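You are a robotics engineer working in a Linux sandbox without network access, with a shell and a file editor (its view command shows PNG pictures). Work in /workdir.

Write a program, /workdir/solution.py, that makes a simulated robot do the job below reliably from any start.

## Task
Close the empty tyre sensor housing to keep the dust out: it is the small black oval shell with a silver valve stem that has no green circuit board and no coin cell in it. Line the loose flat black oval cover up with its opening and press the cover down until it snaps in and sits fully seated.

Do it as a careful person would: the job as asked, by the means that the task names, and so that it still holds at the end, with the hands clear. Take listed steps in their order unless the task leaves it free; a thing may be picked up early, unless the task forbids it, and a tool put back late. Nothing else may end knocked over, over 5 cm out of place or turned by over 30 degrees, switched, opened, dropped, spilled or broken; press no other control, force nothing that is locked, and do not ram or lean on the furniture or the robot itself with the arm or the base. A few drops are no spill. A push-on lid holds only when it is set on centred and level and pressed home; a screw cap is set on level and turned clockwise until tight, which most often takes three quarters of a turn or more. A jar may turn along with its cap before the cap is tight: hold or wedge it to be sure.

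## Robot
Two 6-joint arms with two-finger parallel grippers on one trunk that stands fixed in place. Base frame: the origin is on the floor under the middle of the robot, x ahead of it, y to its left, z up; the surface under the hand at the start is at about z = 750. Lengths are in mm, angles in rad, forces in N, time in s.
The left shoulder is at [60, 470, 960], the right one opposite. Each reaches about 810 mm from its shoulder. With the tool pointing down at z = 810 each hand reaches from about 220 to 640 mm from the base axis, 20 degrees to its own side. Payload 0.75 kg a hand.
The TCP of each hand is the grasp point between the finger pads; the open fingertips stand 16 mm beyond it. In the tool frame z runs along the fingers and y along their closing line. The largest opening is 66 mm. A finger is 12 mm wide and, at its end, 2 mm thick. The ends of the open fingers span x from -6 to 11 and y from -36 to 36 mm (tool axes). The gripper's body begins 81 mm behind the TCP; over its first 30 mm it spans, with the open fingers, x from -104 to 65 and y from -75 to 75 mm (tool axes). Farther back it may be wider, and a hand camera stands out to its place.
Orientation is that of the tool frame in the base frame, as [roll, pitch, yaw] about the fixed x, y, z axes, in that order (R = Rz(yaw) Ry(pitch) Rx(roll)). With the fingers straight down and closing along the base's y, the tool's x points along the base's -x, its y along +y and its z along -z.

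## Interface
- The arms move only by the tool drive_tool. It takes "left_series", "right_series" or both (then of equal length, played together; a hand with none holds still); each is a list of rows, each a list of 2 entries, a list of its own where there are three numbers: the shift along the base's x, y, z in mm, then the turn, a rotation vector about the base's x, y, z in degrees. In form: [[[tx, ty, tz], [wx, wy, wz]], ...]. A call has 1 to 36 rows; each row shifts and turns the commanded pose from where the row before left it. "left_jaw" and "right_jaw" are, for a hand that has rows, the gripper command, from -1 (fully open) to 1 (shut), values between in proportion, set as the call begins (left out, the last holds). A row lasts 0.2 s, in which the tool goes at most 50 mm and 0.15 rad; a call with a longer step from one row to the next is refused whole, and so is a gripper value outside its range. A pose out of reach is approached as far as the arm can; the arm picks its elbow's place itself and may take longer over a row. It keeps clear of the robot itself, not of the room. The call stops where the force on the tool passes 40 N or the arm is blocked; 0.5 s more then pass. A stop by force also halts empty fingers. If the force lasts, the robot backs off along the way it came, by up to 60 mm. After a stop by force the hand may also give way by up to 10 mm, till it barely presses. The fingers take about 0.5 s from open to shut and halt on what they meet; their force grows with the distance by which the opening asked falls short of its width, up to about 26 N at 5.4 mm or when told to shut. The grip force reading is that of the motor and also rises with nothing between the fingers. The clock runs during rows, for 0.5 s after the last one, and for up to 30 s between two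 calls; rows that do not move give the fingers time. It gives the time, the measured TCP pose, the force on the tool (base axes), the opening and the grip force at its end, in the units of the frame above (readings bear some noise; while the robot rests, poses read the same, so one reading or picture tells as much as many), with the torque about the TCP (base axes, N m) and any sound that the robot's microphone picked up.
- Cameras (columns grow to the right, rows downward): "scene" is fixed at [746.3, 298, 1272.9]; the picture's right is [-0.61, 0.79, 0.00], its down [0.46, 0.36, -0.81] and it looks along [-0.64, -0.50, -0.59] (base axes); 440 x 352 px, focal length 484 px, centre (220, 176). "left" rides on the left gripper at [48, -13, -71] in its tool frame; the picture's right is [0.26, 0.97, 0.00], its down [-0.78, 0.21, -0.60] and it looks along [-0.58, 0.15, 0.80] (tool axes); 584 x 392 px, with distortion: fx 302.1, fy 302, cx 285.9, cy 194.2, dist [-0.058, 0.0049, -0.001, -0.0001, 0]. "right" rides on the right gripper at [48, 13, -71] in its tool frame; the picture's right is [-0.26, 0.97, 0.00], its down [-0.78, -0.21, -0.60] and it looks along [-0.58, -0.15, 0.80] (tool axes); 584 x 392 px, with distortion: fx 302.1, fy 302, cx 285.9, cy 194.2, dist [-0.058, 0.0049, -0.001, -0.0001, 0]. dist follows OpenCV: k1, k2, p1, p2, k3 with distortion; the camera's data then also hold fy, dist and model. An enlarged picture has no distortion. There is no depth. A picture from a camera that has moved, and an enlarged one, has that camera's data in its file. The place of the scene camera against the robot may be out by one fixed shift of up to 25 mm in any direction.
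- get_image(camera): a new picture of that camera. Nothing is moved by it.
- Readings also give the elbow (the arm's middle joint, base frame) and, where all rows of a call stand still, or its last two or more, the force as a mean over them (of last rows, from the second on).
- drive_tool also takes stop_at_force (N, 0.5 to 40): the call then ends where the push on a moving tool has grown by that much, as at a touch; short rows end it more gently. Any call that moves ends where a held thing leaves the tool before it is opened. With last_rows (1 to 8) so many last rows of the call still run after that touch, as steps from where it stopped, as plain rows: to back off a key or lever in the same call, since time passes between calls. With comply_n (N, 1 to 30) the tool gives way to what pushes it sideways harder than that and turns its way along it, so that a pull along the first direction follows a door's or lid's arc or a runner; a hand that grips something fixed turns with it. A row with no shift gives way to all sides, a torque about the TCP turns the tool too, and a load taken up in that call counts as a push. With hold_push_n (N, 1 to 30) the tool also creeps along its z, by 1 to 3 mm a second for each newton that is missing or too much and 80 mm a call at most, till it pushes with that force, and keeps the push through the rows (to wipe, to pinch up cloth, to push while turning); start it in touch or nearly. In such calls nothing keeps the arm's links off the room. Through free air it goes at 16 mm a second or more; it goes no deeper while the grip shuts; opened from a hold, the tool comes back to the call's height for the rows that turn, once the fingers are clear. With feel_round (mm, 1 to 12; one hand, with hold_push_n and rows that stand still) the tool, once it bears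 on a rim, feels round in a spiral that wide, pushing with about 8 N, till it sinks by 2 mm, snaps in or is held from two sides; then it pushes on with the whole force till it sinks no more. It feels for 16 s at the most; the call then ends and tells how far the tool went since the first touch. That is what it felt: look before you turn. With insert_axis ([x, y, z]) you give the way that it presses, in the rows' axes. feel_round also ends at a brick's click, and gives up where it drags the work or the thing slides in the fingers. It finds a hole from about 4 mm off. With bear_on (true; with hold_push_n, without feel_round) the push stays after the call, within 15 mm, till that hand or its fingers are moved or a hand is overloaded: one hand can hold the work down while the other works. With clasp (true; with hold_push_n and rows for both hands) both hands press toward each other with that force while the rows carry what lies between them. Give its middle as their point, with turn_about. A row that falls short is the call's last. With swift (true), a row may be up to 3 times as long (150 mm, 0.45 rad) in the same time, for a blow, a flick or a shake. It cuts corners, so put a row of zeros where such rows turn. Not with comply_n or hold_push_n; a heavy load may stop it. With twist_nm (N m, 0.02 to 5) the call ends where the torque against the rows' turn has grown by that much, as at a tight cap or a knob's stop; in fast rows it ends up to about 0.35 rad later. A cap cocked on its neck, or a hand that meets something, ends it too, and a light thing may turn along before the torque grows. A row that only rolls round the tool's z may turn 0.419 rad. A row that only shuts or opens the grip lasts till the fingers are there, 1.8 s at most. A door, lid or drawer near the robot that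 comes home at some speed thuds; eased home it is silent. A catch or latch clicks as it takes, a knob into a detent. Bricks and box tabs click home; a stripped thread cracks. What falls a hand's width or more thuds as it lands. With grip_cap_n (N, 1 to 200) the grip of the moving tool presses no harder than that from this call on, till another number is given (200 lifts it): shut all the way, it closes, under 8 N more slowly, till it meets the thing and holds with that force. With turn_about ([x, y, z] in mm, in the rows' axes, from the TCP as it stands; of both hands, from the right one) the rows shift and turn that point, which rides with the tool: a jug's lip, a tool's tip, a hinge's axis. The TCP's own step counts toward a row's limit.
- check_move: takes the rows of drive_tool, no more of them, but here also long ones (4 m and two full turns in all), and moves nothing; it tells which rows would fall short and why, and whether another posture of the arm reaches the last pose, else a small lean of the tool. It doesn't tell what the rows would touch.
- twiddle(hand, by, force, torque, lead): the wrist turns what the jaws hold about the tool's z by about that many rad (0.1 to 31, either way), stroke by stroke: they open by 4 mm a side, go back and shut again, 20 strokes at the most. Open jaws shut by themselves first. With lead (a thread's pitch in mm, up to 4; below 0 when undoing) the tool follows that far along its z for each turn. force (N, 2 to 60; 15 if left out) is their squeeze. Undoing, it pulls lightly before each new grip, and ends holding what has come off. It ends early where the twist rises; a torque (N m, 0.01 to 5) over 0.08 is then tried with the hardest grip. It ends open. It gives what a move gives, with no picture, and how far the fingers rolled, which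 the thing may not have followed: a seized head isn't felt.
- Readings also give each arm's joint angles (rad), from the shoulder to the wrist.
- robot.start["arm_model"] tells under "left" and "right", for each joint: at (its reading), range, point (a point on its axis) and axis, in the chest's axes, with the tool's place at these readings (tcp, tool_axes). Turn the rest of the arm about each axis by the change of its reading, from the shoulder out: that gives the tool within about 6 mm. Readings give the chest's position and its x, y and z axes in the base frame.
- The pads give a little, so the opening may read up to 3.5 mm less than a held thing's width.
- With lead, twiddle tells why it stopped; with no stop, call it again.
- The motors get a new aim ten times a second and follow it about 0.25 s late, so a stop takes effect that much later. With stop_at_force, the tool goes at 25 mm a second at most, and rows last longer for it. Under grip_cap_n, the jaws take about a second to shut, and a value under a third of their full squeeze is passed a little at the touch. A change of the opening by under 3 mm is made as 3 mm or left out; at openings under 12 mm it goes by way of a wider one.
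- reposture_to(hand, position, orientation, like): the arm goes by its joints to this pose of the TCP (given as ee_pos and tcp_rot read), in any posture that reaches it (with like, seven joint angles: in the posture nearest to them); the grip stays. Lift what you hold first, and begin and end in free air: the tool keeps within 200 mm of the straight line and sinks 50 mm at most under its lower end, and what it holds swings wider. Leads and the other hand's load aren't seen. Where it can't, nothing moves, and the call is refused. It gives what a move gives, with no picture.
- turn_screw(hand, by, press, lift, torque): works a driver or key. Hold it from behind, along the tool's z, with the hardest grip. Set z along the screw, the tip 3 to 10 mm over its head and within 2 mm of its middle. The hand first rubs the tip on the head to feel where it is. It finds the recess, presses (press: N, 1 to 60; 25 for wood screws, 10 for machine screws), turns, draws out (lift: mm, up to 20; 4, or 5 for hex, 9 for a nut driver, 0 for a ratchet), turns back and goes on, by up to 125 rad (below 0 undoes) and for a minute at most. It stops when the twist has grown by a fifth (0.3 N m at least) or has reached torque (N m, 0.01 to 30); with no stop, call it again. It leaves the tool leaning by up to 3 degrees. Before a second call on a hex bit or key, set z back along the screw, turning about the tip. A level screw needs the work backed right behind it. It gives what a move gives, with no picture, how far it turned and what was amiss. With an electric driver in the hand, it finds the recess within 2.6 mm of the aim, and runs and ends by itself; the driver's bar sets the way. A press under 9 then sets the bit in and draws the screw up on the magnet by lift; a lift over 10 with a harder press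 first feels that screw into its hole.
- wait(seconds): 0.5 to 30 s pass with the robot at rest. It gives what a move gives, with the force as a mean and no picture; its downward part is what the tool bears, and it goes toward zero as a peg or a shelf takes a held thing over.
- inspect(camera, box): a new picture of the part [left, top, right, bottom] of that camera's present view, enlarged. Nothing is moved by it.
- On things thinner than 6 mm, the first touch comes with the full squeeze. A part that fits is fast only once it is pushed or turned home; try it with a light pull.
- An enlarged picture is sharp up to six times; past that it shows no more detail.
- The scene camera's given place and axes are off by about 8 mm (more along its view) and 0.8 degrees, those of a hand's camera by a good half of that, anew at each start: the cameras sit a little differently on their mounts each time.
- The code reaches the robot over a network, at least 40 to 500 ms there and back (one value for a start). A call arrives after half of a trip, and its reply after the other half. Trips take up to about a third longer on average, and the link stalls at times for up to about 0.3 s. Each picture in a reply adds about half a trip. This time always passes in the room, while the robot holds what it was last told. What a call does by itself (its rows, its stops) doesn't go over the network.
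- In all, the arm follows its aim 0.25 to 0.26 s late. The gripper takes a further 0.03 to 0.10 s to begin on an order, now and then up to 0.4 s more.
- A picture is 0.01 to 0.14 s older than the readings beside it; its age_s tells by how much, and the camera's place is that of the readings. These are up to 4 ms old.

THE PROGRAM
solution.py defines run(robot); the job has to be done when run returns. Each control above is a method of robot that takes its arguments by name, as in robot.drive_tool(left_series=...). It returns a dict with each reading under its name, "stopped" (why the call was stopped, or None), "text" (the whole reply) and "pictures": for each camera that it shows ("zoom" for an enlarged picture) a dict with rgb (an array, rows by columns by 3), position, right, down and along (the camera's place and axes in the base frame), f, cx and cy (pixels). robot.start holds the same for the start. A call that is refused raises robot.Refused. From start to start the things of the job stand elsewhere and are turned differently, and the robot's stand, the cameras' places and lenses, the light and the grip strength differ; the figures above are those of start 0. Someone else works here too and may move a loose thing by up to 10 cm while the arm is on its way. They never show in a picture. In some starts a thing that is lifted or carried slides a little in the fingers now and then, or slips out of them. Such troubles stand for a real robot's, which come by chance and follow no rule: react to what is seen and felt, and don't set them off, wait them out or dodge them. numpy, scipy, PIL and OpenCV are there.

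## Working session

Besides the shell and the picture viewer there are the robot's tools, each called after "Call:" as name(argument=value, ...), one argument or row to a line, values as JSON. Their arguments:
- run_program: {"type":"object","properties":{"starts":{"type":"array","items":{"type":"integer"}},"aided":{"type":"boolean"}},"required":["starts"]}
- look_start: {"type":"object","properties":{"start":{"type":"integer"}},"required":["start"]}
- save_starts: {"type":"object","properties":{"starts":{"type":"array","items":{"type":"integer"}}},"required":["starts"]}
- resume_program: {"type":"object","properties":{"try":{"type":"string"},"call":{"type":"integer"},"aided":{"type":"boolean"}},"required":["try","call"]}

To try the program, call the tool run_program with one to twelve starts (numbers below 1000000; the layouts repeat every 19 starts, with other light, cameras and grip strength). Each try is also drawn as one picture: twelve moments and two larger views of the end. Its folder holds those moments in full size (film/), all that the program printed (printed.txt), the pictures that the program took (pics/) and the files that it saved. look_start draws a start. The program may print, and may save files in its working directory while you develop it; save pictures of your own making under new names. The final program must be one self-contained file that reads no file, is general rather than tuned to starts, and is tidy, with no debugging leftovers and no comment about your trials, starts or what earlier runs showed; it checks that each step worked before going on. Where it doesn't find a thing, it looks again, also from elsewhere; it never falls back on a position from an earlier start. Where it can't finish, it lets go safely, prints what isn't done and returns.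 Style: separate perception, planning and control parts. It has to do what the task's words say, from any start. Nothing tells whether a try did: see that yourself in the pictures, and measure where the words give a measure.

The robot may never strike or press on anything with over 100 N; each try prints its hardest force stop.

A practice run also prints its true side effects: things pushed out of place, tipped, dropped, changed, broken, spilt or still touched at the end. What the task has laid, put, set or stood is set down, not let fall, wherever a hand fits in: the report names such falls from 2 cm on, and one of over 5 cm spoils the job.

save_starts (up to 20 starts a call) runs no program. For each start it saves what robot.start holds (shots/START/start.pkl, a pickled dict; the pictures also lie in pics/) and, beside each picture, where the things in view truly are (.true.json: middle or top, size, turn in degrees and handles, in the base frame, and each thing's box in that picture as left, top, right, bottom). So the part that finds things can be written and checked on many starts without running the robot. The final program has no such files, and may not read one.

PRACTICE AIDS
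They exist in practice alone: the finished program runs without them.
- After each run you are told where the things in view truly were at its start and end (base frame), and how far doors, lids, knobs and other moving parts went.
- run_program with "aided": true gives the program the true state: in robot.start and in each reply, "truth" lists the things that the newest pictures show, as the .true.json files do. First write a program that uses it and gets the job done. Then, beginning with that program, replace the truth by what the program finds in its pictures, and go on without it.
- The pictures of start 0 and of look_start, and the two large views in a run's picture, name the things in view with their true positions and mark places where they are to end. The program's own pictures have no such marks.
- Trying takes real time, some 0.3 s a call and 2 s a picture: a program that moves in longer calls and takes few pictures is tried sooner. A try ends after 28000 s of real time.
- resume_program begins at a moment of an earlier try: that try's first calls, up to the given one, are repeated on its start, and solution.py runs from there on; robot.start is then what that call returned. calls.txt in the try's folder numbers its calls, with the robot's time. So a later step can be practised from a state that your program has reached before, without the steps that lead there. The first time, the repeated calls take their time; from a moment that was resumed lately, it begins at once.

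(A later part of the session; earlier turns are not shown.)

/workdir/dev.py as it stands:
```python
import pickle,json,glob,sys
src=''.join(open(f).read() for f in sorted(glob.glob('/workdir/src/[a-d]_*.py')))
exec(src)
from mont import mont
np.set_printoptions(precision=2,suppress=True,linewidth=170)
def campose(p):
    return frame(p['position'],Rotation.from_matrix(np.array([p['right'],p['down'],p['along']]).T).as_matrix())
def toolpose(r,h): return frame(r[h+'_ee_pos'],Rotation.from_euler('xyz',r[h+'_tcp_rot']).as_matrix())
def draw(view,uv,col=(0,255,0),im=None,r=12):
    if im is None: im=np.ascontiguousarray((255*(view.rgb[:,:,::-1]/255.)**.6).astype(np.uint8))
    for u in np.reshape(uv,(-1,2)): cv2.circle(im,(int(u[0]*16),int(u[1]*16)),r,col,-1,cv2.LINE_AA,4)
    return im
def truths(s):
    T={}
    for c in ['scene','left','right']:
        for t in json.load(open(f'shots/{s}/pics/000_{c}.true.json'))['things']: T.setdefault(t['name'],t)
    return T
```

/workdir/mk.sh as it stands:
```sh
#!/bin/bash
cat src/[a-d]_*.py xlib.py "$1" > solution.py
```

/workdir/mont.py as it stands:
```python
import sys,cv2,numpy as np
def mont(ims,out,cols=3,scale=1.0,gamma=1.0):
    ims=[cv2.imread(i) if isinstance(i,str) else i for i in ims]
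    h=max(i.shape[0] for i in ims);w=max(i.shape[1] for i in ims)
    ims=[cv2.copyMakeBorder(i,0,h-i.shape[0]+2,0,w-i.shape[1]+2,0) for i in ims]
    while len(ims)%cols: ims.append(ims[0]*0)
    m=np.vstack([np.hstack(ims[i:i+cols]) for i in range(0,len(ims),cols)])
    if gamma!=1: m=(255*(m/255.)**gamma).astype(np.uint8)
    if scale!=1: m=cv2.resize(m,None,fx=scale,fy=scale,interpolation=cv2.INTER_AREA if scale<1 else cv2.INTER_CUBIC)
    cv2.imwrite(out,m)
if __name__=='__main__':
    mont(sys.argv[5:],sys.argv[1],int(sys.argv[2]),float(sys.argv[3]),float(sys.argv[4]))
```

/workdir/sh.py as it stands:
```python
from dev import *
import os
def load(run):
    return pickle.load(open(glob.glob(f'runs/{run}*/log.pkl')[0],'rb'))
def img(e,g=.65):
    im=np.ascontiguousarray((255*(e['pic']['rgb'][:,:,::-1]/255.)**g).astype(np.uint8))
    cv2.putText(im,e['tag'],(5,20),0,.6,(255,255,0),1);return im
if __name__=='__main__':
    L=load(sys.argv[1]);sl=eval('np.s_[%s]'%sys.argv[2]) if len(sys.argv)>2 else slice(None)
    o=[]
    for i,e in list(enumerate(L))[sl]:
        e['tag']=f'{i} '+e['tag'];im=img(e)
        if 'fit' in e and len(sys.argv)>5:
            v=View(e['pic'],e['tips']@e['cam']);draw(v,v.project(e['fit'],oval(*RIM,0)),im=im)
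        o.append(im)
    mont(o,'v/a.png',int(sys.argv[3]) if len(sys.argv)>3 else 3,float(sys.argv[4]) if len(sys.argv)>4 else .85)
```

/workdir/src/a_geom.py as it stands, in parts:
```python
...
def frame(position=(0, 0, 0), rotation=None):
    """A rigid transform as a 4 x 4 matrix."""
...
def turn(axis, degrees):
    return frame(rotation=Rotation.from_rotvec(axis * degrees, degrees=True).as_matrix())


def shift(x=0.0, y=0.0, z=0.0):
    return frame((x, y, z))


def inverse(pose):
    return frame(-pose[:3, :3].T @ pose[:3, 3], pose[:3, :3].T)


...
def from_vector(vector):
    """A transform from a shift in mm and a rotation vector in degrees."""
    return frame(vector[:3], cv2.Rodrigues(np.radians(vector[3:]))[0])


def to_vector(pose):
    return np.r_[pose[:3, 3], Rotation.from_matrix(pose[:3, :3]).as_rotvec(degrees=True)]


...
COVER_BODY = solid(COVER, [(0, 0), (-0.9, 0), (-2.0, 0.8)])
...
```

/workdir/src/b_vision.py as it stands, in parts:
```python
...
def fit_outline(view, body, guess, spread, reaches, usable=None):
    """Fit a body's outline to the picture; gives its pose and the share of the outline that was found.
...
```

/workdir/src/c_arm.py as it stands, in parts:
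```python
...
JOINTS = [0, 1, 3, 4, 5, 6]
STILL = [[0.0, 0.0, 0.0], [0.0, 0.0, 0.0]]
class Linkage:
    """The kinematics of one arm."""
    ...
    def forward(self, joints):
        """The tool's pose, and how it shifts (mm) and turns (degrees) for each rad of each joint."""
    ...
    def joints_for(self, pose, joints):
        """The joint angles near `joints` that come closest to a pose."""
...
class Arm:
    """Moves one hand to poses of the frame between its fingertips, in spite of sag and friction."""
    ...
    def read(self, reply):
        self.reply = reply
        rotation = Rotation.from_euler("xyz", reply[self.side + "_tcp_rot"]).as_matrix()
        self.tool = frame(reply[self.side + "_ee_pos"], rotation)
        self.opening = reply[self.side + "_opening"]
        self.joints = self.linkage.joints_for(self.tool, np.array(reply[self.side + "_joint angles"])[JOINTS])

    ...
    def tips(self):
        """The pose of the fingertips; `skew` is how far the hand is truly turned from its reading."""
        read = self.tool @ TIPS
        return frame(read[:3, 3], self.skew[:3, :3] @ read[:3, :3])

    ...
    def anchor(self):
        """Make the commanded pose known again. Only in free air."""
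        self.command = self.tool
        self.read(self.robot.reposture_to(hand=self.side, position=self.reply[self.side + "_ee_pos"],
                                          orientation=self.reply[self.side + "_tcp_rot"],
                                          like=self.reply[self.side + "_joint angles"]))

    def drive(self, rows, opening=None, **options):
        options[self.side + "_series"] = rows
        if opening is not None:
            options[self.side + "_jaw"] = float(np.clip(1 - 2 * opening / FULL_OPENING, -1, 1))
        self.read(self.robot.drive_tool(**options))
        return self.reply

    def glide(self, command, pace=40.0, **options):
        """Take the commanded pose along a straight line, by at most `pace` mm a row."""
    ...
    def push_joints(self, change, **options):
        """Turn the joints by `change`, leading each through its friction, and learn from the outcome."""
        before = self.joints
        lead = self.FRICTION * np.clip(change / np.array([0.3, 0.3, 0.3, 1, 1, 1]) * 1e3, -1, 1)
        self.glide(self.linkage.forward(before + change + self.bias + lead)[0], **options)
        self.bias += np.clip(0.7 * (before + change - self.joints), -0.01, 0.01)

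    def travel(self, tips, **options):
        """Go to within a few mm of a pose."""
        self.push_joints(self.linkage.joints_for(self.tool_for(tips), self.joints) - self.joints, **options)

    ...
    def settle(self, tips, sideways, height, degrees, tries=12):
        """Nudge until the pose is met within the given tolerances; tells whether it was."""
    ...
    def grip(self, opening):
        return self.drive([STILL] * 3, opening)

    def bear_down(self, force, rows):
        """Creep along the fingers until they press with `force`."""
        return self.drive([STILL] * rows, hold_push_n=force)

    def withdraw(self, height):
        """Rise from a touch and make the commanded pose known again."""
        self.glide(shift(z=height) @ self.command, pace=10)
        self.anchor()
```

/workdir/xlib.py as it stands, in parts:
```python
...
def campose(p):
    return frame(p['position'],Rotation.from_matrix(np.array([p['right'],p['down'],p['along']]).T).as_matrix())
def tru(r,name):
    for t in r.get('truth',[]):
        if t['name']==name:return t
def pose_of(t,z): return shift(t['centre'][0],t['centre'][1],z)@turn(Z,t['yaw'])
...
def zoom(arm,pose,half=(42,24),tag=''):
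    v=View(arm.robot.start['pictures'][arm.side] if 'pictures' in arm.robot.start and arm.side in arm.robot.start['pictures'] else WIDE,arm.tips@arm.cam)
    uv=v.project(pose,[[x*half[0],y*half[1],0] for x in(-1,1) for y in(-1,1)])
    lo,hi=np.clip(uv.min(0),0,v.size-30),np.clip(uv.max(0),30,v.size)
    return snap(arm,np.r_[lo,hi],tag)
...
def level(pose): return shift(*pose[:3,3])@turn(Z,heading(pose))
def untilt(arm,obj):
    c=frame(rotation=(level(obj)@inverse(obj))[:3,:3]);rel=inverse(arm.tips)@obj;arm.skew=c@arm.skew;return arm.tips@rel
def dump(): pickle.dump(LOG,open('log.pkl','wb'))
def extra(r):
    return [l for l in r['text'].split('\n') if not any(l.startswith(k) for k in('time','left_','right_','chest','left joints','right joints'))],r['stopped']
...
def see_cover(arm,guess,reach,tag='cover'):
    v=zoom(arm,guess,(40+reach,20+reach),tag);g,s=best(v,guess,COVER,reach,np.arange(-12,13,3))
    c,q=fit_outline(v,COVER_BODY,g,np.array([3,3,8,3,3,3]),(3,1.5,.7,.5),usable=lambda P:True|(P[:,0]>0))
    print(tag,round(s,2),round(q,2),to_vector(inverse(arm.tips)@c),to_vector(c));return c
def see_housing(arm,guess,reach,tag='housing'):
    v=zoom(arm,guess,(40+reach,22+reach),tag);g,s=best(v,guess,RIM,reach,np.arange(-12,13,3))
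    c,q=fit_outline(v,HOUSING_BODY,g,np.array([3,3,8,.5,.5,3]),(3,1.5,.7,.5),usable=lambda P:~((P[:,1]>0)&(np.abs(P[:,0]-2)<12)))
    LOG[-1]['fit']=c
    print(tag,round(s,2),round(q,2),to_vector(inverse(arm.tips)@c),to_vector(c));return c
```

View /workdir/v/a.png

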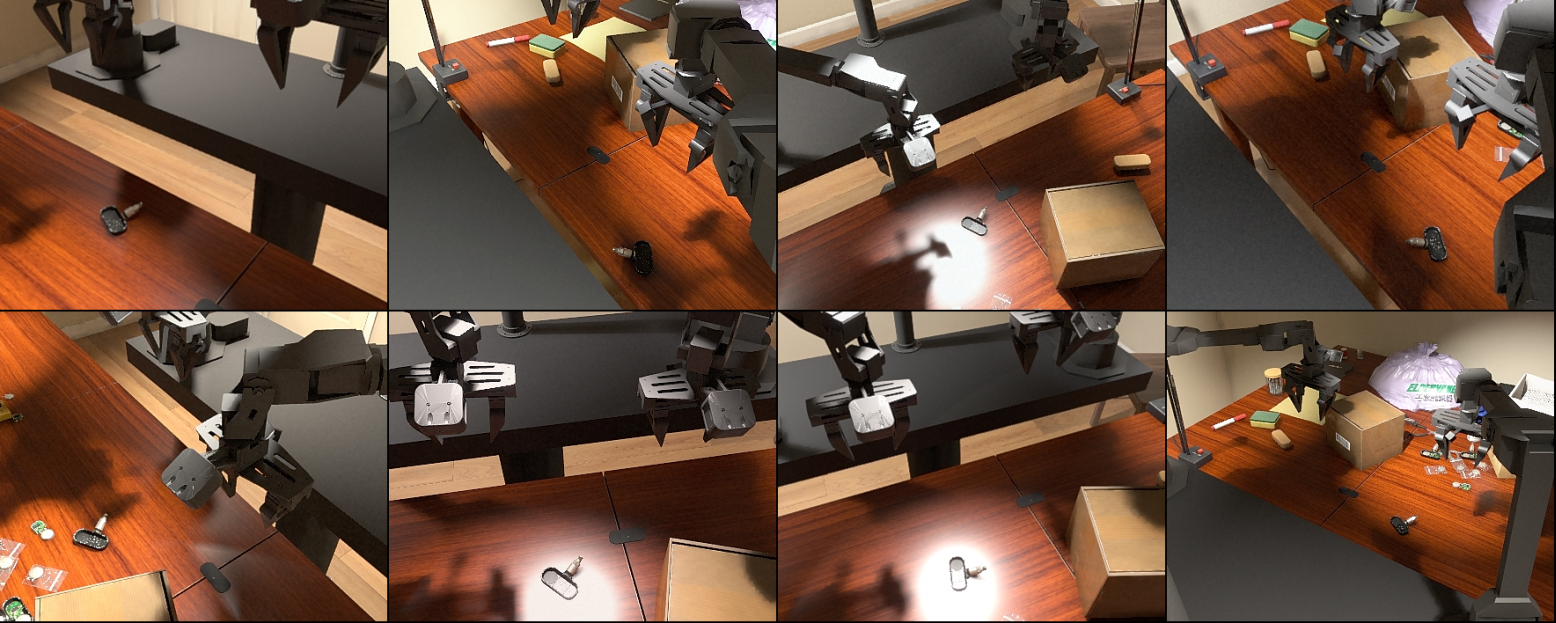

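```bash
cd /workdir; cat >> xlib.py <<'E'
def press(a,H,forces=(4,10,13,16,19)):
    a.travel(H@shift(0,0,20),opening=0);a.grip(0)
    a.travel(H@shift(0,0,8));a.settle(H@shift(0,0,4),.8,1,1);zoom(a,H,tag='over')
    inward=np.r_[a.linkage.points[1,:2]-H[:2,3],0];inward/=np.linalg.norm(inward);last=4
    for f in forces:
        r=a.drive([[list(inward*.45*(f-last)/4),[0,0,0]]]*4+[STILL]*4,hold_push_n=f);last=f
        print(f,to_vector(inverse(H)@a.tips),r[a.side+'_mean force'],extra(r))
        if 'snap' in r['text'] or r['stopped']:break
    zoom(a,H,tag=f'press {f}')
    a.drive([[list(-inward*.45*f/3+[0,0,12]),[0,0,0]]]*3+[[[0,0,15],[0,0,0]]]*2);a.anchor()
    a.grip(66);a.travel(H@shift(10,0,25));v=zoom(a,H,tag='after');print(tru(v.reply,'sensor cover'))
E
cat > x5.py <<'E'
def run(robot):
  try:
    a=Arm(robot,'left');p=robot.start['pictures']['left'];a.cam=shift(-3.6,1.8,-3)@inverse(a.tips)@campose(p);a.anchor()
    b=Arm(robot,'right');b.anchor();b.travel(shift(230,-380,900)@turn(Z,180));a.read(b.reply)
    C=pose_of(tru(robot.start,'sensor cover'),752.6);H=shift(312,29,763)@turn(Z,83.5);a.skew=turn(X,1)@turn(Y,-3)
    a.travel(H@shift(19,0,120));a.travel(H@shift(19,0,40));H=see_housing(a,H,10)
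    for z in (20,12):
        a.travel(H@shift(19,0,z));H=see_housing(a,H,6)
    a.travel(H@shift(19,0,100));skew=a.skew
    a.travel(C@shift(30,0,110)@turn(Z,-90));a.travel(C@shift(30,0,100));C=untilt(a,see_cover(a,C,25))
    a.travel(C@shift(20,0,40),opening=46);C=untilt(a,see_cover(a,C,10))
    a.travel(C@shift(20,0,14));C=untilt(a,see_cover(a,C,6))
    print(a.settle(C@shift(20,0,5),.7,1.5,.7));C=see_cover(a,C,3)
    a.bear_down(3,8);print(to_vector(inverse(C)@a.tips))
    a.grip(0);print(a.opening,to_vector(inverse(C)@a.tips));G=inverse(a.tips)@C
    a.withdraw(40)
    v=zoom(a,a.tips@G,tag='held');c,q=fit_outline(v,COVER_BODY,a.tips@G,np.array([2,2,1,2,2,3]),(2,1,.5),usable=lambda P:(P[:,0]<-5)|(P[:,0]>26))
    G=inverse(a.tips)@c;print('held',q,to_vector(G),to_vector(a.skew));a.skew=skew
    a.travel(shift(z=40)@a.tips);a.travel(shift(z=10)@a.tips@turn(Z,-90))
    H=level(H)
    a.travel(H@shift(0,0,50)@inverse(G))
    for z in (20,10):
        a.travel(H@shift(0,0,z)@inverse(G));zoom(a,H,(40,25),tag=str(z))
    print(a.settle(H@shift(0,0,7)@inverse(G),.4,.7,.3));zoom(a,H,(40,25),tag='7')
    print(a.settle(H@shift(0,0,4.5)@inverse(G),.3,.5,.3));zoom(a,H,(40,25),tag='4')
    print(to_vector(inverse(H)@a.tips@G));a.push_joints(np.zeros(6));print(to_vector(inverse(H)@a.tips@G));zoom(a,H,(40,25),tag='relaxed')
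    a.grip(33);print(to_vector(inverse(H)@a.tips@G));zoom(a,H,(40,25),tag='released')
    a.travel(shift(z=25)@a.tips);a.grip(60);zoom(a,H,tag='before')
    press(a,H@shift(z=2.5))
  finally: dump()
E
./mk.sh x5.py
```

```text
(no output)
```

Call:
run_program(
  starts=[10],
  aided=true,
)

```text
start 10: the program ran to its end; ended at 82 s after 67 calls; force stops 0; side effects: none; picture: runs/018_start10/film.png
truly, at the start (base frame, mm): empty sensor housing middle [334.0, 29.0, 763.0], turned -104.0 degrees; valve nut middle [345.0, 23.0, 764.0], turned to 0.0 degrees (shut 0.0, open 720.0); sensor cover middle [400.0, 100.0, 751.0], turned -90.0 degrees; spares box lid middle [620.0, 176.0, 898.0], turned to -0.0 degrees (shut 0.0, open 150.0); nail brush middle [490.0, 430.0, 767.0], turned -115.0 degrees; spares box middle [622.0, 184.0, 825.0], turned -21.0 degrees; thread spool middle [629.0, 203.0, 774.0], turned -90.0 degrees; old coin cell middle [600.0, -156.0, 753.0], turned -77.0 degrees; zip bag flap middle [626.0, -56.0, 752.0], turned to -0.0 degrees (shut 0.0, open 120.0); sensor board middle [606.0, -181.0, 753.0], turned -77.0 degrees; zip bag middle [637.0, -70.0, 753.0], turned -90.0 degrees; new coin cell middle [649.0, -85.0, 753.0], turned 28.0 degrees; sponge middle [565.0, 570.0, 766.0]; zip bag flap middle [666.0, -157.0, 752.0], turned to -0.0 degrees (shut 0.0, open 120.0); old coin cell middle [696.0, -13.0, 755.0], turned -83.0 degrees; new coin cell middle [684.0, -137.0, 755.0], turned -66.0 degrees
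truly, at the end (base frame, mm): empty sensor housing middle [332.0, 33.0, 763.0], turned -103.0 degrees; sensor cover middle [313.0, 37.0, 761.0], turned 77.0 degrees; valve nut middle [343.0, 27.0, 764.0], turned to 0.0 degrees (shut 0.0, open 720.0); spares box middle [622.0, 184.0, 825.0], turned -21.0 degrees; old coin cell middle [600.0, -156.0, 753.0], turned -77.0 degrees; spares box lid middle [620.0, 176.0, 898.0], turned to -0.0 degrees (shut 0.0, open 150.0); thread spool middle [629.0, 203.0, 774.0], turned -90.0 degrees; sensor board middle [606.0, -181.0, 753.0], turned -77.0 degrees; bare sensor board middle [522.0, -547.0, 753.0], turned -95.0 degrees; zip bag flap middle [666.0, -157.0, 752.0], turned to -0.0 degrees (shut 0.0, open 120.0); new coin cell middle [684.0, -137.0, 755.0], turned -66.0 degrees; zip bag middle [699.0, -123.0, 755.0], turned -90.0 degrees; zip bag middle [675.0, -171.0, 753.0], turned -90.0 degrees; zip bag flap middle [710.0, -111.0, 755.0], turned to -0.0 degrees (shut 0.0, open 120.0); nail brush middle [490.0, 430.0, 767.0], turned -115.0 degrees; new coin cell middle [688.0, -184.0, 753.0], turned -132.0 degrees
truly, parts that move: valve nut turns from 0 (shut) to 720 (open) degrees: 0 at the start, 0 to 0 on the way, 0 at the end; spares box lid turns from 0 (shut) to 150 (open) degrees: -0 at the start, -0 to -0 on the way, -0 at the end; zip bag flap turns from 0 (shut) to 120 (open) degrees: -0 at the start, -0 to -0 on the way, -0 at the end; zip bag flap turns from 0 (shut) to 120 (open) degrees: -0 at the start, -0 to -0 on the way, -0 at the end; valve nut turns from 0 (shut) to 720 (open) degrees: 0 at the start, 0 to 0 on the way, 0 at the end; zip bag flap turns from 0 (shut) to 120 (open) degrees: -0 at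 the start, -0 to -0 on the way, -0 at the end; valve nut turns from 0 (shut) to 720 (open) degrees: 0 at the start, 0 to 0 on the way, 0 at the end; zip bag flap turns from 0 (shut) to 120 (open) degrees: -0 at the start, -0 to -0 on the way, -0 at the end
housing 0.46 0.59 [-17.96  -2.05 -39.23  -0.19   0.41  -0.02] [313.29  28.81 763.58  -0.58   0.21  83.22]
housing 0.51 0.55 [-18.19   0.53 -20.71   0.1    0.82   0.18] [313.27  29.24 763.09  -1.26   0.79  83.28]
housing 0.52 0.55 [-18.26  -0.05 -12.57  -0.06   0.34  -0.08] [313.33  29.62 763.    -1.6    0.81  83.28]
cover 0.62 0.79 [-20.4   -2.33 -95.72   2.02  -3.96   6.26] [397.06  90.56 752.85  -2.    -4.04 -83.62]
cover 0.58 0.62 [-22.48   1.36 -41.91   2.01  -0.19   0.38] [395.76  96.84 755.81   1.55  -1.62 -83.06]
cover 0.61 0.64 [-19.51   1.39 -17.31  -1.03   0.61   0.08] [395.61  96.79 755.49  -0.49   0.5  -82.87]
True
cover 0.56 0.64 [-19.61   0.87  -4.3   -0.39   0.57  -0.35] [396.19  96.43 755.46   0.     0.52 -82.9 ]
[19.36 -0.75 -1.84  0.13 -0.33 -0.1 ]
27.1 [19.87 -0.66 -1.93  0.11 -0.34  0.41]
held 0.6568627450980392 [-21.03  -0.45   3.03   0.2    0.17   0.4 ] [ 0.    0.    0.    4.77 -0.06 -0.24]
True
True
[ 0.2   0.14  4.72  0.12 -0.22  0.05]
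[ 0.01  0.02  4.82  0.12 -0.22  0.05]
[-0.05 -0.31  5.12  0.07 -0.22  0.05]
4 [-6.   -4.11  0.45 -1.28  1.63 -0.09] [5.82, -9.53, 0.56] ([], None)
10 [-7.66 -5.32 -0.81 -1.74  2.26 -0.11] [8.26, -11.18, 15.39] (['heard: snap'], None)
{'name': 'sensor cover', 'centre': [313.0, 37.0, 761.0], 'size': [65.0, 28.0, 3.0], 'yaw': 77.0, 'tilt': 0, 'foot_top_z': [759.0, 763.0]}
```

```bash
cd /workdir; python3 sh.py 018 6: 4 .66
```

```text
(no output)
```

View /workdir/v/a.png

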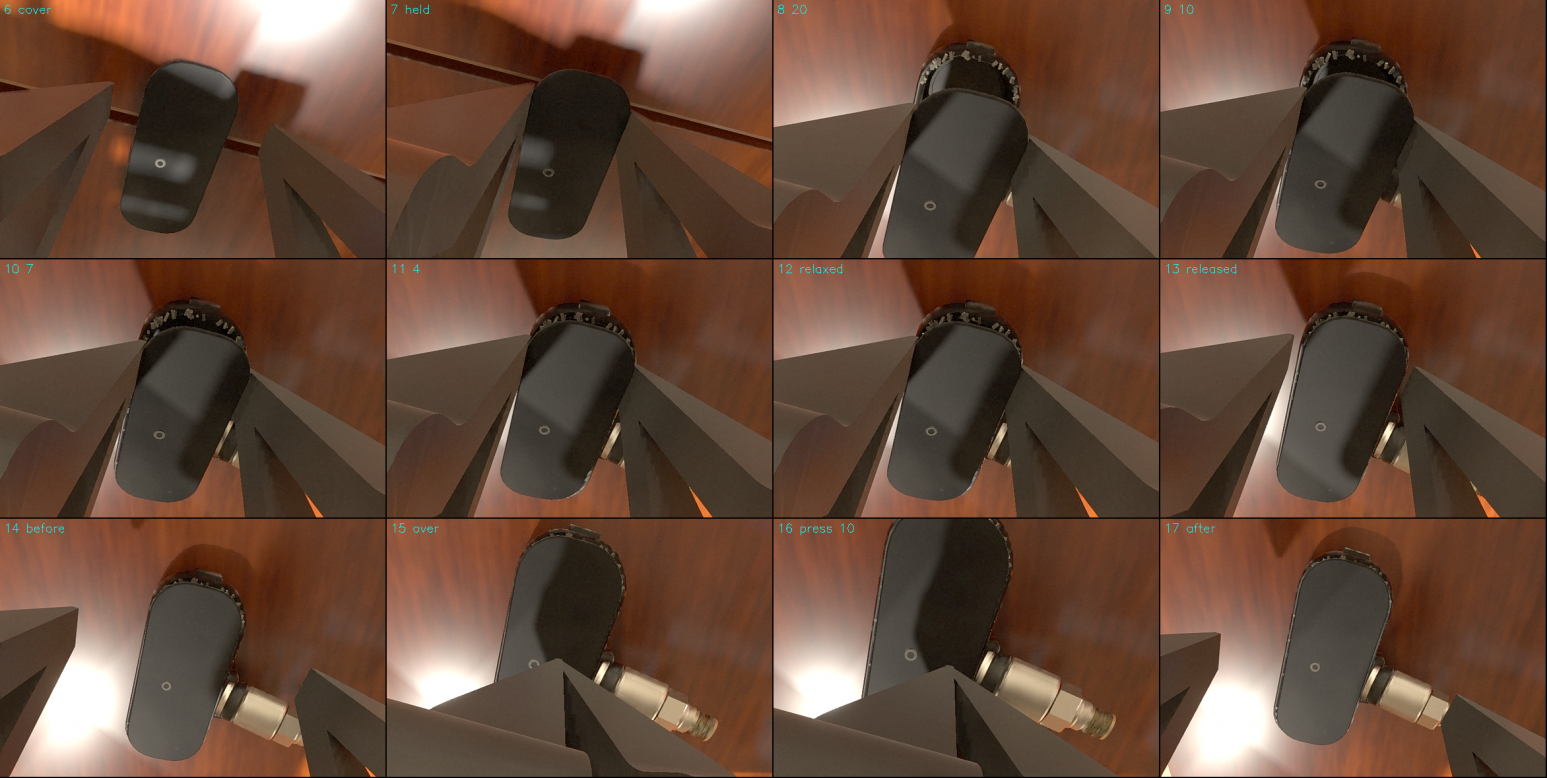

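```bash
cd /workdir; cat > t5.py <<'E'
from dev import *
for run in ['007_start10','006_start10']:
  try: L=pickle.load(open(f'runs/{run}/log.pkl','rb'))
  except Exception as e: print(e);continue
  d=pickle.load(open('shots/10/start.pkl','rb'));K=Linkage(d,'left');cmd=toolpose(d,'left');D=[]
  for n,k,r in L:
    if n=='reposture_to':cmd=frame(k['position'],Rotation.from_euler('xyz',k['orientation']).as_matrix())
    if n!='drive_tool' or 'left_series' not in k:continue
    if r['stopped'] or 'hold_push_n' in k: print('break',len(D));break
    for t,w in k['left_series']:cmd=frame(cmd[:3,3]+t,from_vector(np.r_[0,0,0,w])[:3,:3]@cmd[:3,:3])
    q=K.joints_for(toolpose(r,'left'),np.array(r['left_joint angles'])[JOINTS]);qc=K.joints_for(cmd,q);J=K.forward(q)[1]
    tau=J[:3].T@r['left_wrist_force']/1000+np.radians(J[3:]).T@r['left_ft_torque'];D.append(np.r_[qc-q,tau,r['left_ee_pos']])
  D=np.array(D);D=D[np.linalg.norm(D[:,12:]-np.median(D[:,12:],0),axis=1)<40];print(run,len(D))
  for j in range(6):
    p=np.polyfit(D[:,j],D[:,6+j],1);print(j,p,np.std(D[:,j])*1e3,np.std(D[:,6+j]-np.polyval(p,D[:,j])),-p[1]/p[0]*1e3)
E
python3 t5.py
```

```text
007_start10 79
0 [-29.71   0.29] 2.1040799969924593 0.23272168368767826 9.656485429747665
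1 [-32.31   0.06] 7.1483727218424 1.2772706406167298 1.8830151096484973
2 [-307.16   -5.  ] 4.505019033331586 2.359286812778964 -16.290373680724805
3 [-10.88  -0.13] 1.8960397394853779 0.12092000290244138 -11.64224893558576
4 [-251.85   -0.61] 3.255407130488265 1.2815868656503968 -2.427899211641958
5 [-4.69  0.13] 2.4927339331707095 0.030661886645404243 26.747154183529812
[Errno 2] No such file or directory: 'runs/006_start10/log.pkl'
```

```bash
cd /workdir; cat > x6.py <<'E'
def run(robot):
    a=Arm(robot,'right');a.anchor()
    for P in (shift(480,-150,750)@turn(Z,180),shift(380,-220,750)@turn(Z,130)):
      a.travel(P@shift(z=40),opening=0);a.travel(P@shift(z=15));a.settle(P@shift(z=10),1,1,1);p0=a.tips;D=[]
      inward=np.r_[a.linkage.points[1,:2]-P[:2,3],0];inward/=np.linalg.norm(inward)
      for d in [(0,-4)]*6+[(4,0),(4,0),(0,-4),(0,-4),(4,0),(-4,0),(0,4),(0,4),(-4,4),(0,4),(0,4)]:
        a.glide(shift(*(inward*d[0]+Z*d[1]))@a.command);r=a.drive([STILL]*2)
        q=a.joints;qc=a.linkage.joints_for(a.command,q);J=a.linkage.forward(q)[1];F=np.array(r['right_mean force'])
        tau=J[:3].T@F/1000+np.radians(J[3:]).T@r['right_ft_torque'];e=a.tips[:3,3]-p0[:3,3]
        print(d,np.array([e@inward,e[2],F@inward,F[2]]).round(1),((qc-q)*1e3)[[1,2,4]].round(),tau[[1,2,4]].round(1))
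        if r['stopped']:break
      print(list(r)[-6:],a.bias*1e3,J[2]);a.withdraw(50)
E
./mk.sh x6.py
```

```text
(no output)
```

Call:
run_program(
  starts=[10],
  aided=true,
)

```text
start 10: the program ran to its end; ended at 96 s after 83 calls; force stops 1, the hardest at 46 N; side effects: none; picture: runs/019_start10/film.png
truly, at the start (base frame, mm): empty sensor housing middle [334.0, 29.0, 763.0], turned -104.0 degrees; valve nut middle [345.0, 23.0, 764.0], turned to 0.0 degrees (shut 0.0, open 720.0); sensor cover middle [400.0, 100.0, 751.0], turned -90.0 degrees; spares box lid middle [620.0, 176.0, 898.0], turned to -0.0 degrees (shut 0.0, open 150.0); nail brush middle [490.0, 430.0, 767.0], turned -115.0 degrees; spares box middle [622.0, 184.0, 825.0], turned -21.0 degrees; thread spool middle [629.0, 203.0, 774.0], turned -90.0 degrees; old coin cell middle [600.0, -156.0, 753.0], turned -77.0 degrees; zip bag flap middle [626.0, -56.0, 752.0], turned to -0.0 degrees (shut 0.0, open 120.0); sensor board middle [606.0, -181.0, 753.0], turned -77.0 degrees; zip bag middle [637.0, -70.0, 753.0], turned -90.0 degrees; new coin cell middle [649.0, -85.0, 753.0], turned 28.0 degrees; sponge middle [565.0, 570.0, 766.0]; zip bag flap middle [666.0, -157.0, 752.0], turned to -0.0 degrees (shut 0.0, open 120.0); old coin cell middle [696.0, -13.0, 755.0], turned -83.0 degrees; new coin cell middle [684.0, -137.0, 755.0], turned -66.0 degrees
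truly, at the end (base frame, mm): empty sensor housing middle [334.0, 29.0, 763.0], turned -104.0 degrees; valve nut middle [345.0, 23.0, 764.0], turned to 0.0 degrees (shut 0.0, open 720.0); spares box lid middle [620.0, 176.0, 898.0], turned to -0.0 degrees (shut 0.0, open 150.0); nail brush middle [490.0, 430.0, 767.0], turned -115.0 degrees; sensor cover middle [400.0, 100.0, 751.0], turned -90.0 degrees; spares box middle [622.0, 184.0, 825.0], turned -21.0 degrees; thread spool middle [629.0, 203.0, 774.0], turned -90.0 degrees; sponge middle [565.0, 570.0, 766.0]; cell tester middle [600.0, -585.0, 764.0], turned -90.0 degrees
truly, parts that move: valve nut turns from 0 (shut) to 720 (open) degrees: 0 at the start, 0 to 0 on the way, 0 at the end; spares box lid turns from 0 (shut) to 150 (open) degrees: -0 at the start, -0 to -0 on the way, -0 at the end; zip bag flap turns from 0 (shut) to 120 (open) degrees: -0 at the start, -0 to -0 on the way, -0 at the end; zip bag flap turns from 0 (shut) to 120 (open) degrees: -0 at the start, -0 to -0 on the way, -0 at the end; zip bag flap turns from 0 (shut) to 120 (open) degrees: -0 at the start, -0 to -0 on the way, -0 at the end
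1  2.6] [-16.  -1.  -6.] [-1.  -0.4  0.4]
(0, -4) [-5.5 -0.1  0.4  4.2] [-9. -2. -4.] [-1.8 -0.6  0.5]
(0, -4) [-5.7 -3.2  4.9  4.5] [-8. -0. -6.] [-1.1  0.8  1.3]
(0, -4) [-5.6 -7.4  5.6  5.4] [-9.  2. -9.] [-1.3  0.9  1.6]
(0, -4) [-5.9 -7.9 -3.  11.4] [ -2.   1. -12.] [-6.1 -3.5 -0.1]
(4, 0) [ -5.7  -8.  -18.7   8. ] [-6.  9. -4.] [-7.4 -8.1 -3.3]
(4, 0) [ -5.3  -7.7 -25.4   4.7] [-11.  19.  -0.] [-7.1 -9.7 -4.8]
(0, -4) [ -5.3  -7.7 -21.2   9.5] [1. 9. 5.] [-8.8 -9.6 -3.9]
(0, -4) [ -5.4  -7.7 -15.1  13.8] [10.  8. -1.] [-9.9 -8.6 -2.8]
(4, 0) [ -5.2  -8.1 -25.2   9.8] [ 6. 14. 10.] [ -9.7 -11.1  -4.8]
(-4, 0) [-5.4 -7.9 13.  10.9] [12.  2.  7.] [-3.8  1.   2. ]
(0, 4) [-5.  -7.9  3.7  7.1] [ 4.  3. 11.] [-3.7 -1.2  0.1]
(0, 4) [ -4.5  -7.9 -12.5   4.3] [-4.  4. 15.] [-5.3 -6.1 -3.2]
(-4, 4) [-0.5 -7.7 20.1  4.2] [ -3. -12.   4.] [1.2 5.4 3.5]
(0, 4) [ 0.5 -7.5 19.4  2. ] [-11. -10.   3.] [2.3 5.8 3.5]
(0, 4) [ 1.1 -7.  11.9 -0.1] [-19.  -7.   2.] [2.  3.8 2. ]
['right_elbow', "right joints allow a turn about the tool's z of", 'chest position', 'chest axes', 'truth', 'pictures'] [ -2.45 -29.19   2.24   2.89  -4.79  -3.45] [   0.   -531.04 -266.31   -1.07   -3.74   -0.  ]
(0, -4) [-0.9 -3.6 11.4  5.4] [ -7.  -5. -11.] [0.4 4.1 2.7]
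(0, -4) [-1.6 -6.3  8.8  5.2] [ -4.  -3. -13.] [-0.   3.   2.2]
(0, -4) [-2.3 -8.8  8.2 10.6] [ -1.  -3. -13.] [-2.7  1.3  1.7]
(0, -4) [-2.4 -8.8 14.  19.8] [  9.  -2. -24.] [-5.3  2.   2.9]
(0, -4) [-2.5 -8.9  7.5 30.1] [ 19.  -3. -31.] [-10.1  -2.3   2.2]
(0, -4) [-3.8 -8.6  1.  -0.3] [ 28.  -1. -39.] [ 0.   0.2 -0.1]
(4, 0) [ -2.9  -8.7 -16.7  -0.4] [ 23.   9. -40.] [-2.7 -6.6 -3. ]
(4, 0) [  0.5  -8.8 -17.5  -0.6] [ 22.  12. -42.] [-2.8 -6.9 -3.2]
(0, -4) [  0.3  -8.9 -13.    5.8] [ 33.   8. -44.] [-4.4 -6.2 -2.2]
(0, -4) [-0.1 -8.9 -8.7 12.5] [ 45.   4. -47.] [-6.3 -5.8 -1.3]
(4, 0) [  0.4  -8.8 -14.8   8.7] [ 43.   9. -40.] [-6.  -7.7 -2.7]
(-4, 0) [ 0.7 -8.7  9.4  6.1] [ 50.  -6. -36.] [-1.1  2.3  1.4]
(0, 4) [ 1.9 -8.8  4.4  2.4] [ 38.  -2. -37.] [-0.6  0.9  0.4]
(0, 4) [ 4.2 -8.8 -0.5 -1.4] [ 29.  -3. -36.] [ 0.  -0.4 -0.5]
(-4, 4) [ 3.6 -6.5  9.7 -1.1] [ 28.  -9. -38.] [1.9 3.9 1.5]
(0, 4) [ 5.3 -6.3  5.4 -4.3] [ 18.  -8. -38.] [2.4 2.7 0.7]
(0, 4) [ 7.  -5.5 -0.8 -8.4] [ 10.  -8. -38.] [ 2.8  0.9 -0.6]
["right joints allow a turn about the tool's z of", 'chest position', 'chest axes', 'stops so far', 'truth', 'pictures'] [ -2.87 -22.83  -1.27   1.32  -6.98  -3.91] [   0.   -400.14 -199.97   -0.7     3.06    0.  ]
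```

```bash
cd /workdir; cat > x7.py <<'E'
def run(robot):
  try:
    a=Arm(robot,'left');p=robot.start['pictures']['left'];a.cam=shift(-3.6,1.8,-3)@inverse(a.tips)@campose(p);a.anchor()
    b=Arm(robot,'right');b.anchor();b.travel(shift(230,-380,900)@turn(Z,180));a.read(b.reply)
    C=shift(399.4,97.6,753.7)@turn(Z,97.3);H=shift(312,29,763)@turn(Z,83.5);a.skew=turn(X,1)@turn(Y,-3)
    a.travel(H@shift(19,0,120))
    for z in (110,110,60,20,12):
        a.travel(H@shift(19,0,z));H=level(see_housing(a,H,3))
    def touch(P,tag):
        a.travel(P@shift(z=20),opening=0);a.grip(0);a.settle(P@shift(z=12),.7,1.5,1);a.travel(P@shift(z=4));a.bear_down(2,8);print(tag,to_vector(inverse(level(P))@a.tips),a.tips[2,3],a.reply['left_mean force']);zoom(a,P,tag=tag);a.withdraw(35)
    touch(H@shift(0,28,-11),'table');touch(H@shift(0,0,-8),'floor');touch(H@shift(0,14,0),'rim');touch(H@shift(0,-0,0)@shift(31,0),'rim end')
    a.travel(C@shift(19,0,50),opening=66)
    for z in (20,10):
        a.travel(C@shift(19,0,z));C=level(see_cover(a,C,3))
    touch(C@shift(12,0,0),'cover');touch(C@shift(12,22,-3),'table')
  finally: dump()
E
./mk.sh x7.py
```

```text
(no output)
```

Call:
run_program(
  starts=[10],
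  aided=true,
)

```text
start 10: the program ran to its end; ended at 96 s after 80 calls; force stops 0; side effects: none; picture: runs/020_start10/film.png
truly, at the start (base frame, mm): empty sensor housing middle [334.0, 29.0, 763.0], turned -104.0 degrees; valve nut middle [345.0, 23.0, 764.0], turned to 0.0 degrees (shut 0.0, open 720.0); sensor cover middle [400.0, 100.0, 751.0], turned -90.0 degrees; spares box lid middle [620.0, 176.0, 898.0], turned to -0.0 degrees (shut 0.0, open 150.0); nail brush middle [490.0, 430.0, 767.0], turned -115.0 degrees; spares box middle [622.0, 184.0, 825.0], turned -21.0 degrees; thread spool middle [629.0, 203.0, 774.0], turned -90.0 degrees; old coin cell middle [600.0, -156.0, 753.0], turned -77.0 degrees; zip bag flap middle [626.0, -56.0, 752.0], turned to -0.0 degrees (shut 0.0, open 120.0); sensor board middle [606.0, -181.0, 753.0], turned -77.0 degrees; zip bag middle [637.0, -70.0, 753.0], turned -90.0 degrees; new coin cell middle [649.0, -85.0, 753.0], turned 28.0 degrees; sponge middle [565.0, 570.0, 766.0]; zip bag flap middle [666.0, -157.0, 752.0], turned to -0.0 degrees (shut 0.0, open 120.0); old coin cell middle [696.0, -13.0, 755.0], turned -83.0 degrees; new coin cell middle [684.0, -137.0, 755.0], turned -66.0 degrees
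truly, at the end (base frame, mm): sensor cover middle [400.0, 100.0, 751.0], turned -90.0 degrees; spares box middle [622.0, 184.0, 825.0], turned -21.0 degrees; thread spool middle [629.0, 203.0, 774.0], turned -90.0 degrees; spares box lid middle [620.0, 176.0, 898.0], turned to -0.0 degrees (shut 0.0, open 150.0); nail brush middle [490.0, 430.0, 767.0], turned -115.0 degrees; old coin cell middle [600.0, -156.0, 753.0], turned -77.0 degrees; bare sensor board middle [522.0, -547.0, 753.0], turned -95.0 degrees; sensor board middle [606.0, -181.0, 753.0], turned -77.0 degrees; new coin cell middle [684.0, -137.0, 755.0], turned -66.0 degrees; zip bag flap middle [666.0, -157.0, 752.0], turned to -0.0 degrees (shut 0.0, open 120.0); zip bag middle [699.0, -123.0, 755.0], turned -90.0 degrees; zip bag flap middle [710.0, -111.0, 755.0], turned to -0.0 degrees (shut 0.0, open 120.0); solder coil middle [738.0, -89.0, 753.0], turned -90.0 degrees; zip bag middle [675.0, -171.0, 753.0], turned -90.0 degrees; old coin cell middle [763.0, -46.0, 753.0], turned -175.0 degrees; new coin cell middle [688.0, -184.0, 753.0], turned -132.0 degrees
truly, parts that move: valve nut turns from 0 (shut) to 720 (open) degrees: 0 at the start, 0 to 0 on the way, 0 at the end; spares box lid turns from 0 (shut) to 150 (open) degrees: -0 at the start, -0 to -0 on the way, -0 at the end; zip bag flap turns from 0 (shut) to 120 (open) degrees: -0 at the start, -0 to -0 on the way, -0 at the end; zip bag flap turns from 0 (shut) to 120 (open) degrees: -0 at the start, -0 to -0 on the way, -0 at the end; valve nut turns from 0 (shut) to 720 (open) degrees: 0 at the start, 0 to 0 on the way, 0 at the end; zip bag flap turns from 0 (shut) to 120 (open) degrees: -0 at the start, -0 to -0 on the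 way, -0 at the end; valve nut turns from 0 (shut) to 720 (open) degrees: 0 at the start, 0 to 0 on the way, 0 at the end; zip bag flap turns from 0 (shut) to 120 (open) degrees: -0 at the start, -0 to -0 on the way, -0 at the end
housing 0.52 0.65 [ -22.03   -1.5  -110.78    0.04    0.75   -0.8 ] [313.89  25.78 763.28  -0.53   0.43  82.62]
housing 0.51 0.66 [ -18.61   -0.91 -109.9    -0.28    0.52    0.24] [313.54  25.89 763.29  -0.45   0.34  82.57]
housing 0.46 0.58 [-16.09   1.28 -59.98  -0.07   0.52   0.55] [313.03  27.43 763.33  -0.6    0.39  82.99]
housing 0.5 0.62 [-16.5    0.79 -21.03  -0.77   1.09  -0.13] [312.75  29.19 763.34  -1.28   0.24  83.  ]
housing 0.54 0.57 [-18.98  -0.69 -12.56  -0.09   0.93   0.45] [313.24  29.47 762.93  -0.78   0.62  83.47]
table [-0.4  -0.86  0.66 -0.48  0.03 -0.22] 752.5864540610467 [-4.92, 10.93, 7.49]
floor [-0.31 -0.54 -0.66 -0.26  0.27  0.05] 754.2689118349564 [-0.47, 0.02, 7.39]
rim [-0.5   1.58 -7.81 -0.08 -0.24  0.08] 755.1172770427252 [1.44, -1.13, 5.08]
rim end [ 1.23  1.61 -8.57  0.32 -0.64  0.1 ] 754.3598697685749 [-4.23, 6.54, 4.5]
cover 0.69 0.73 [-19.63   1.83 -22.39  -2.17   1.64  -0.62] [399.87  95.77 754.39  -3.58  -0.44  96.87]
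cover 0.68 0.74 [-18.07   1.39 -10.69  -2.08   2.17   0.07] [399.15  96.78 754.17  -3.46  -0.2   97.  ]
cover [ 0.19  0.84  0.29 -0.08  0.05 -0.14] 754.4572747750486 [0.9, -1.34, 8.39]
table [ 0.77  0.6   0.81  0.09 -0.11 -0.02] 751.9758656408852 [1.04, -1.74, 8.47]
```

```bash
cd /workdir; python3 sh.py 020 :9 3 .87
```

```text
(no output)
```

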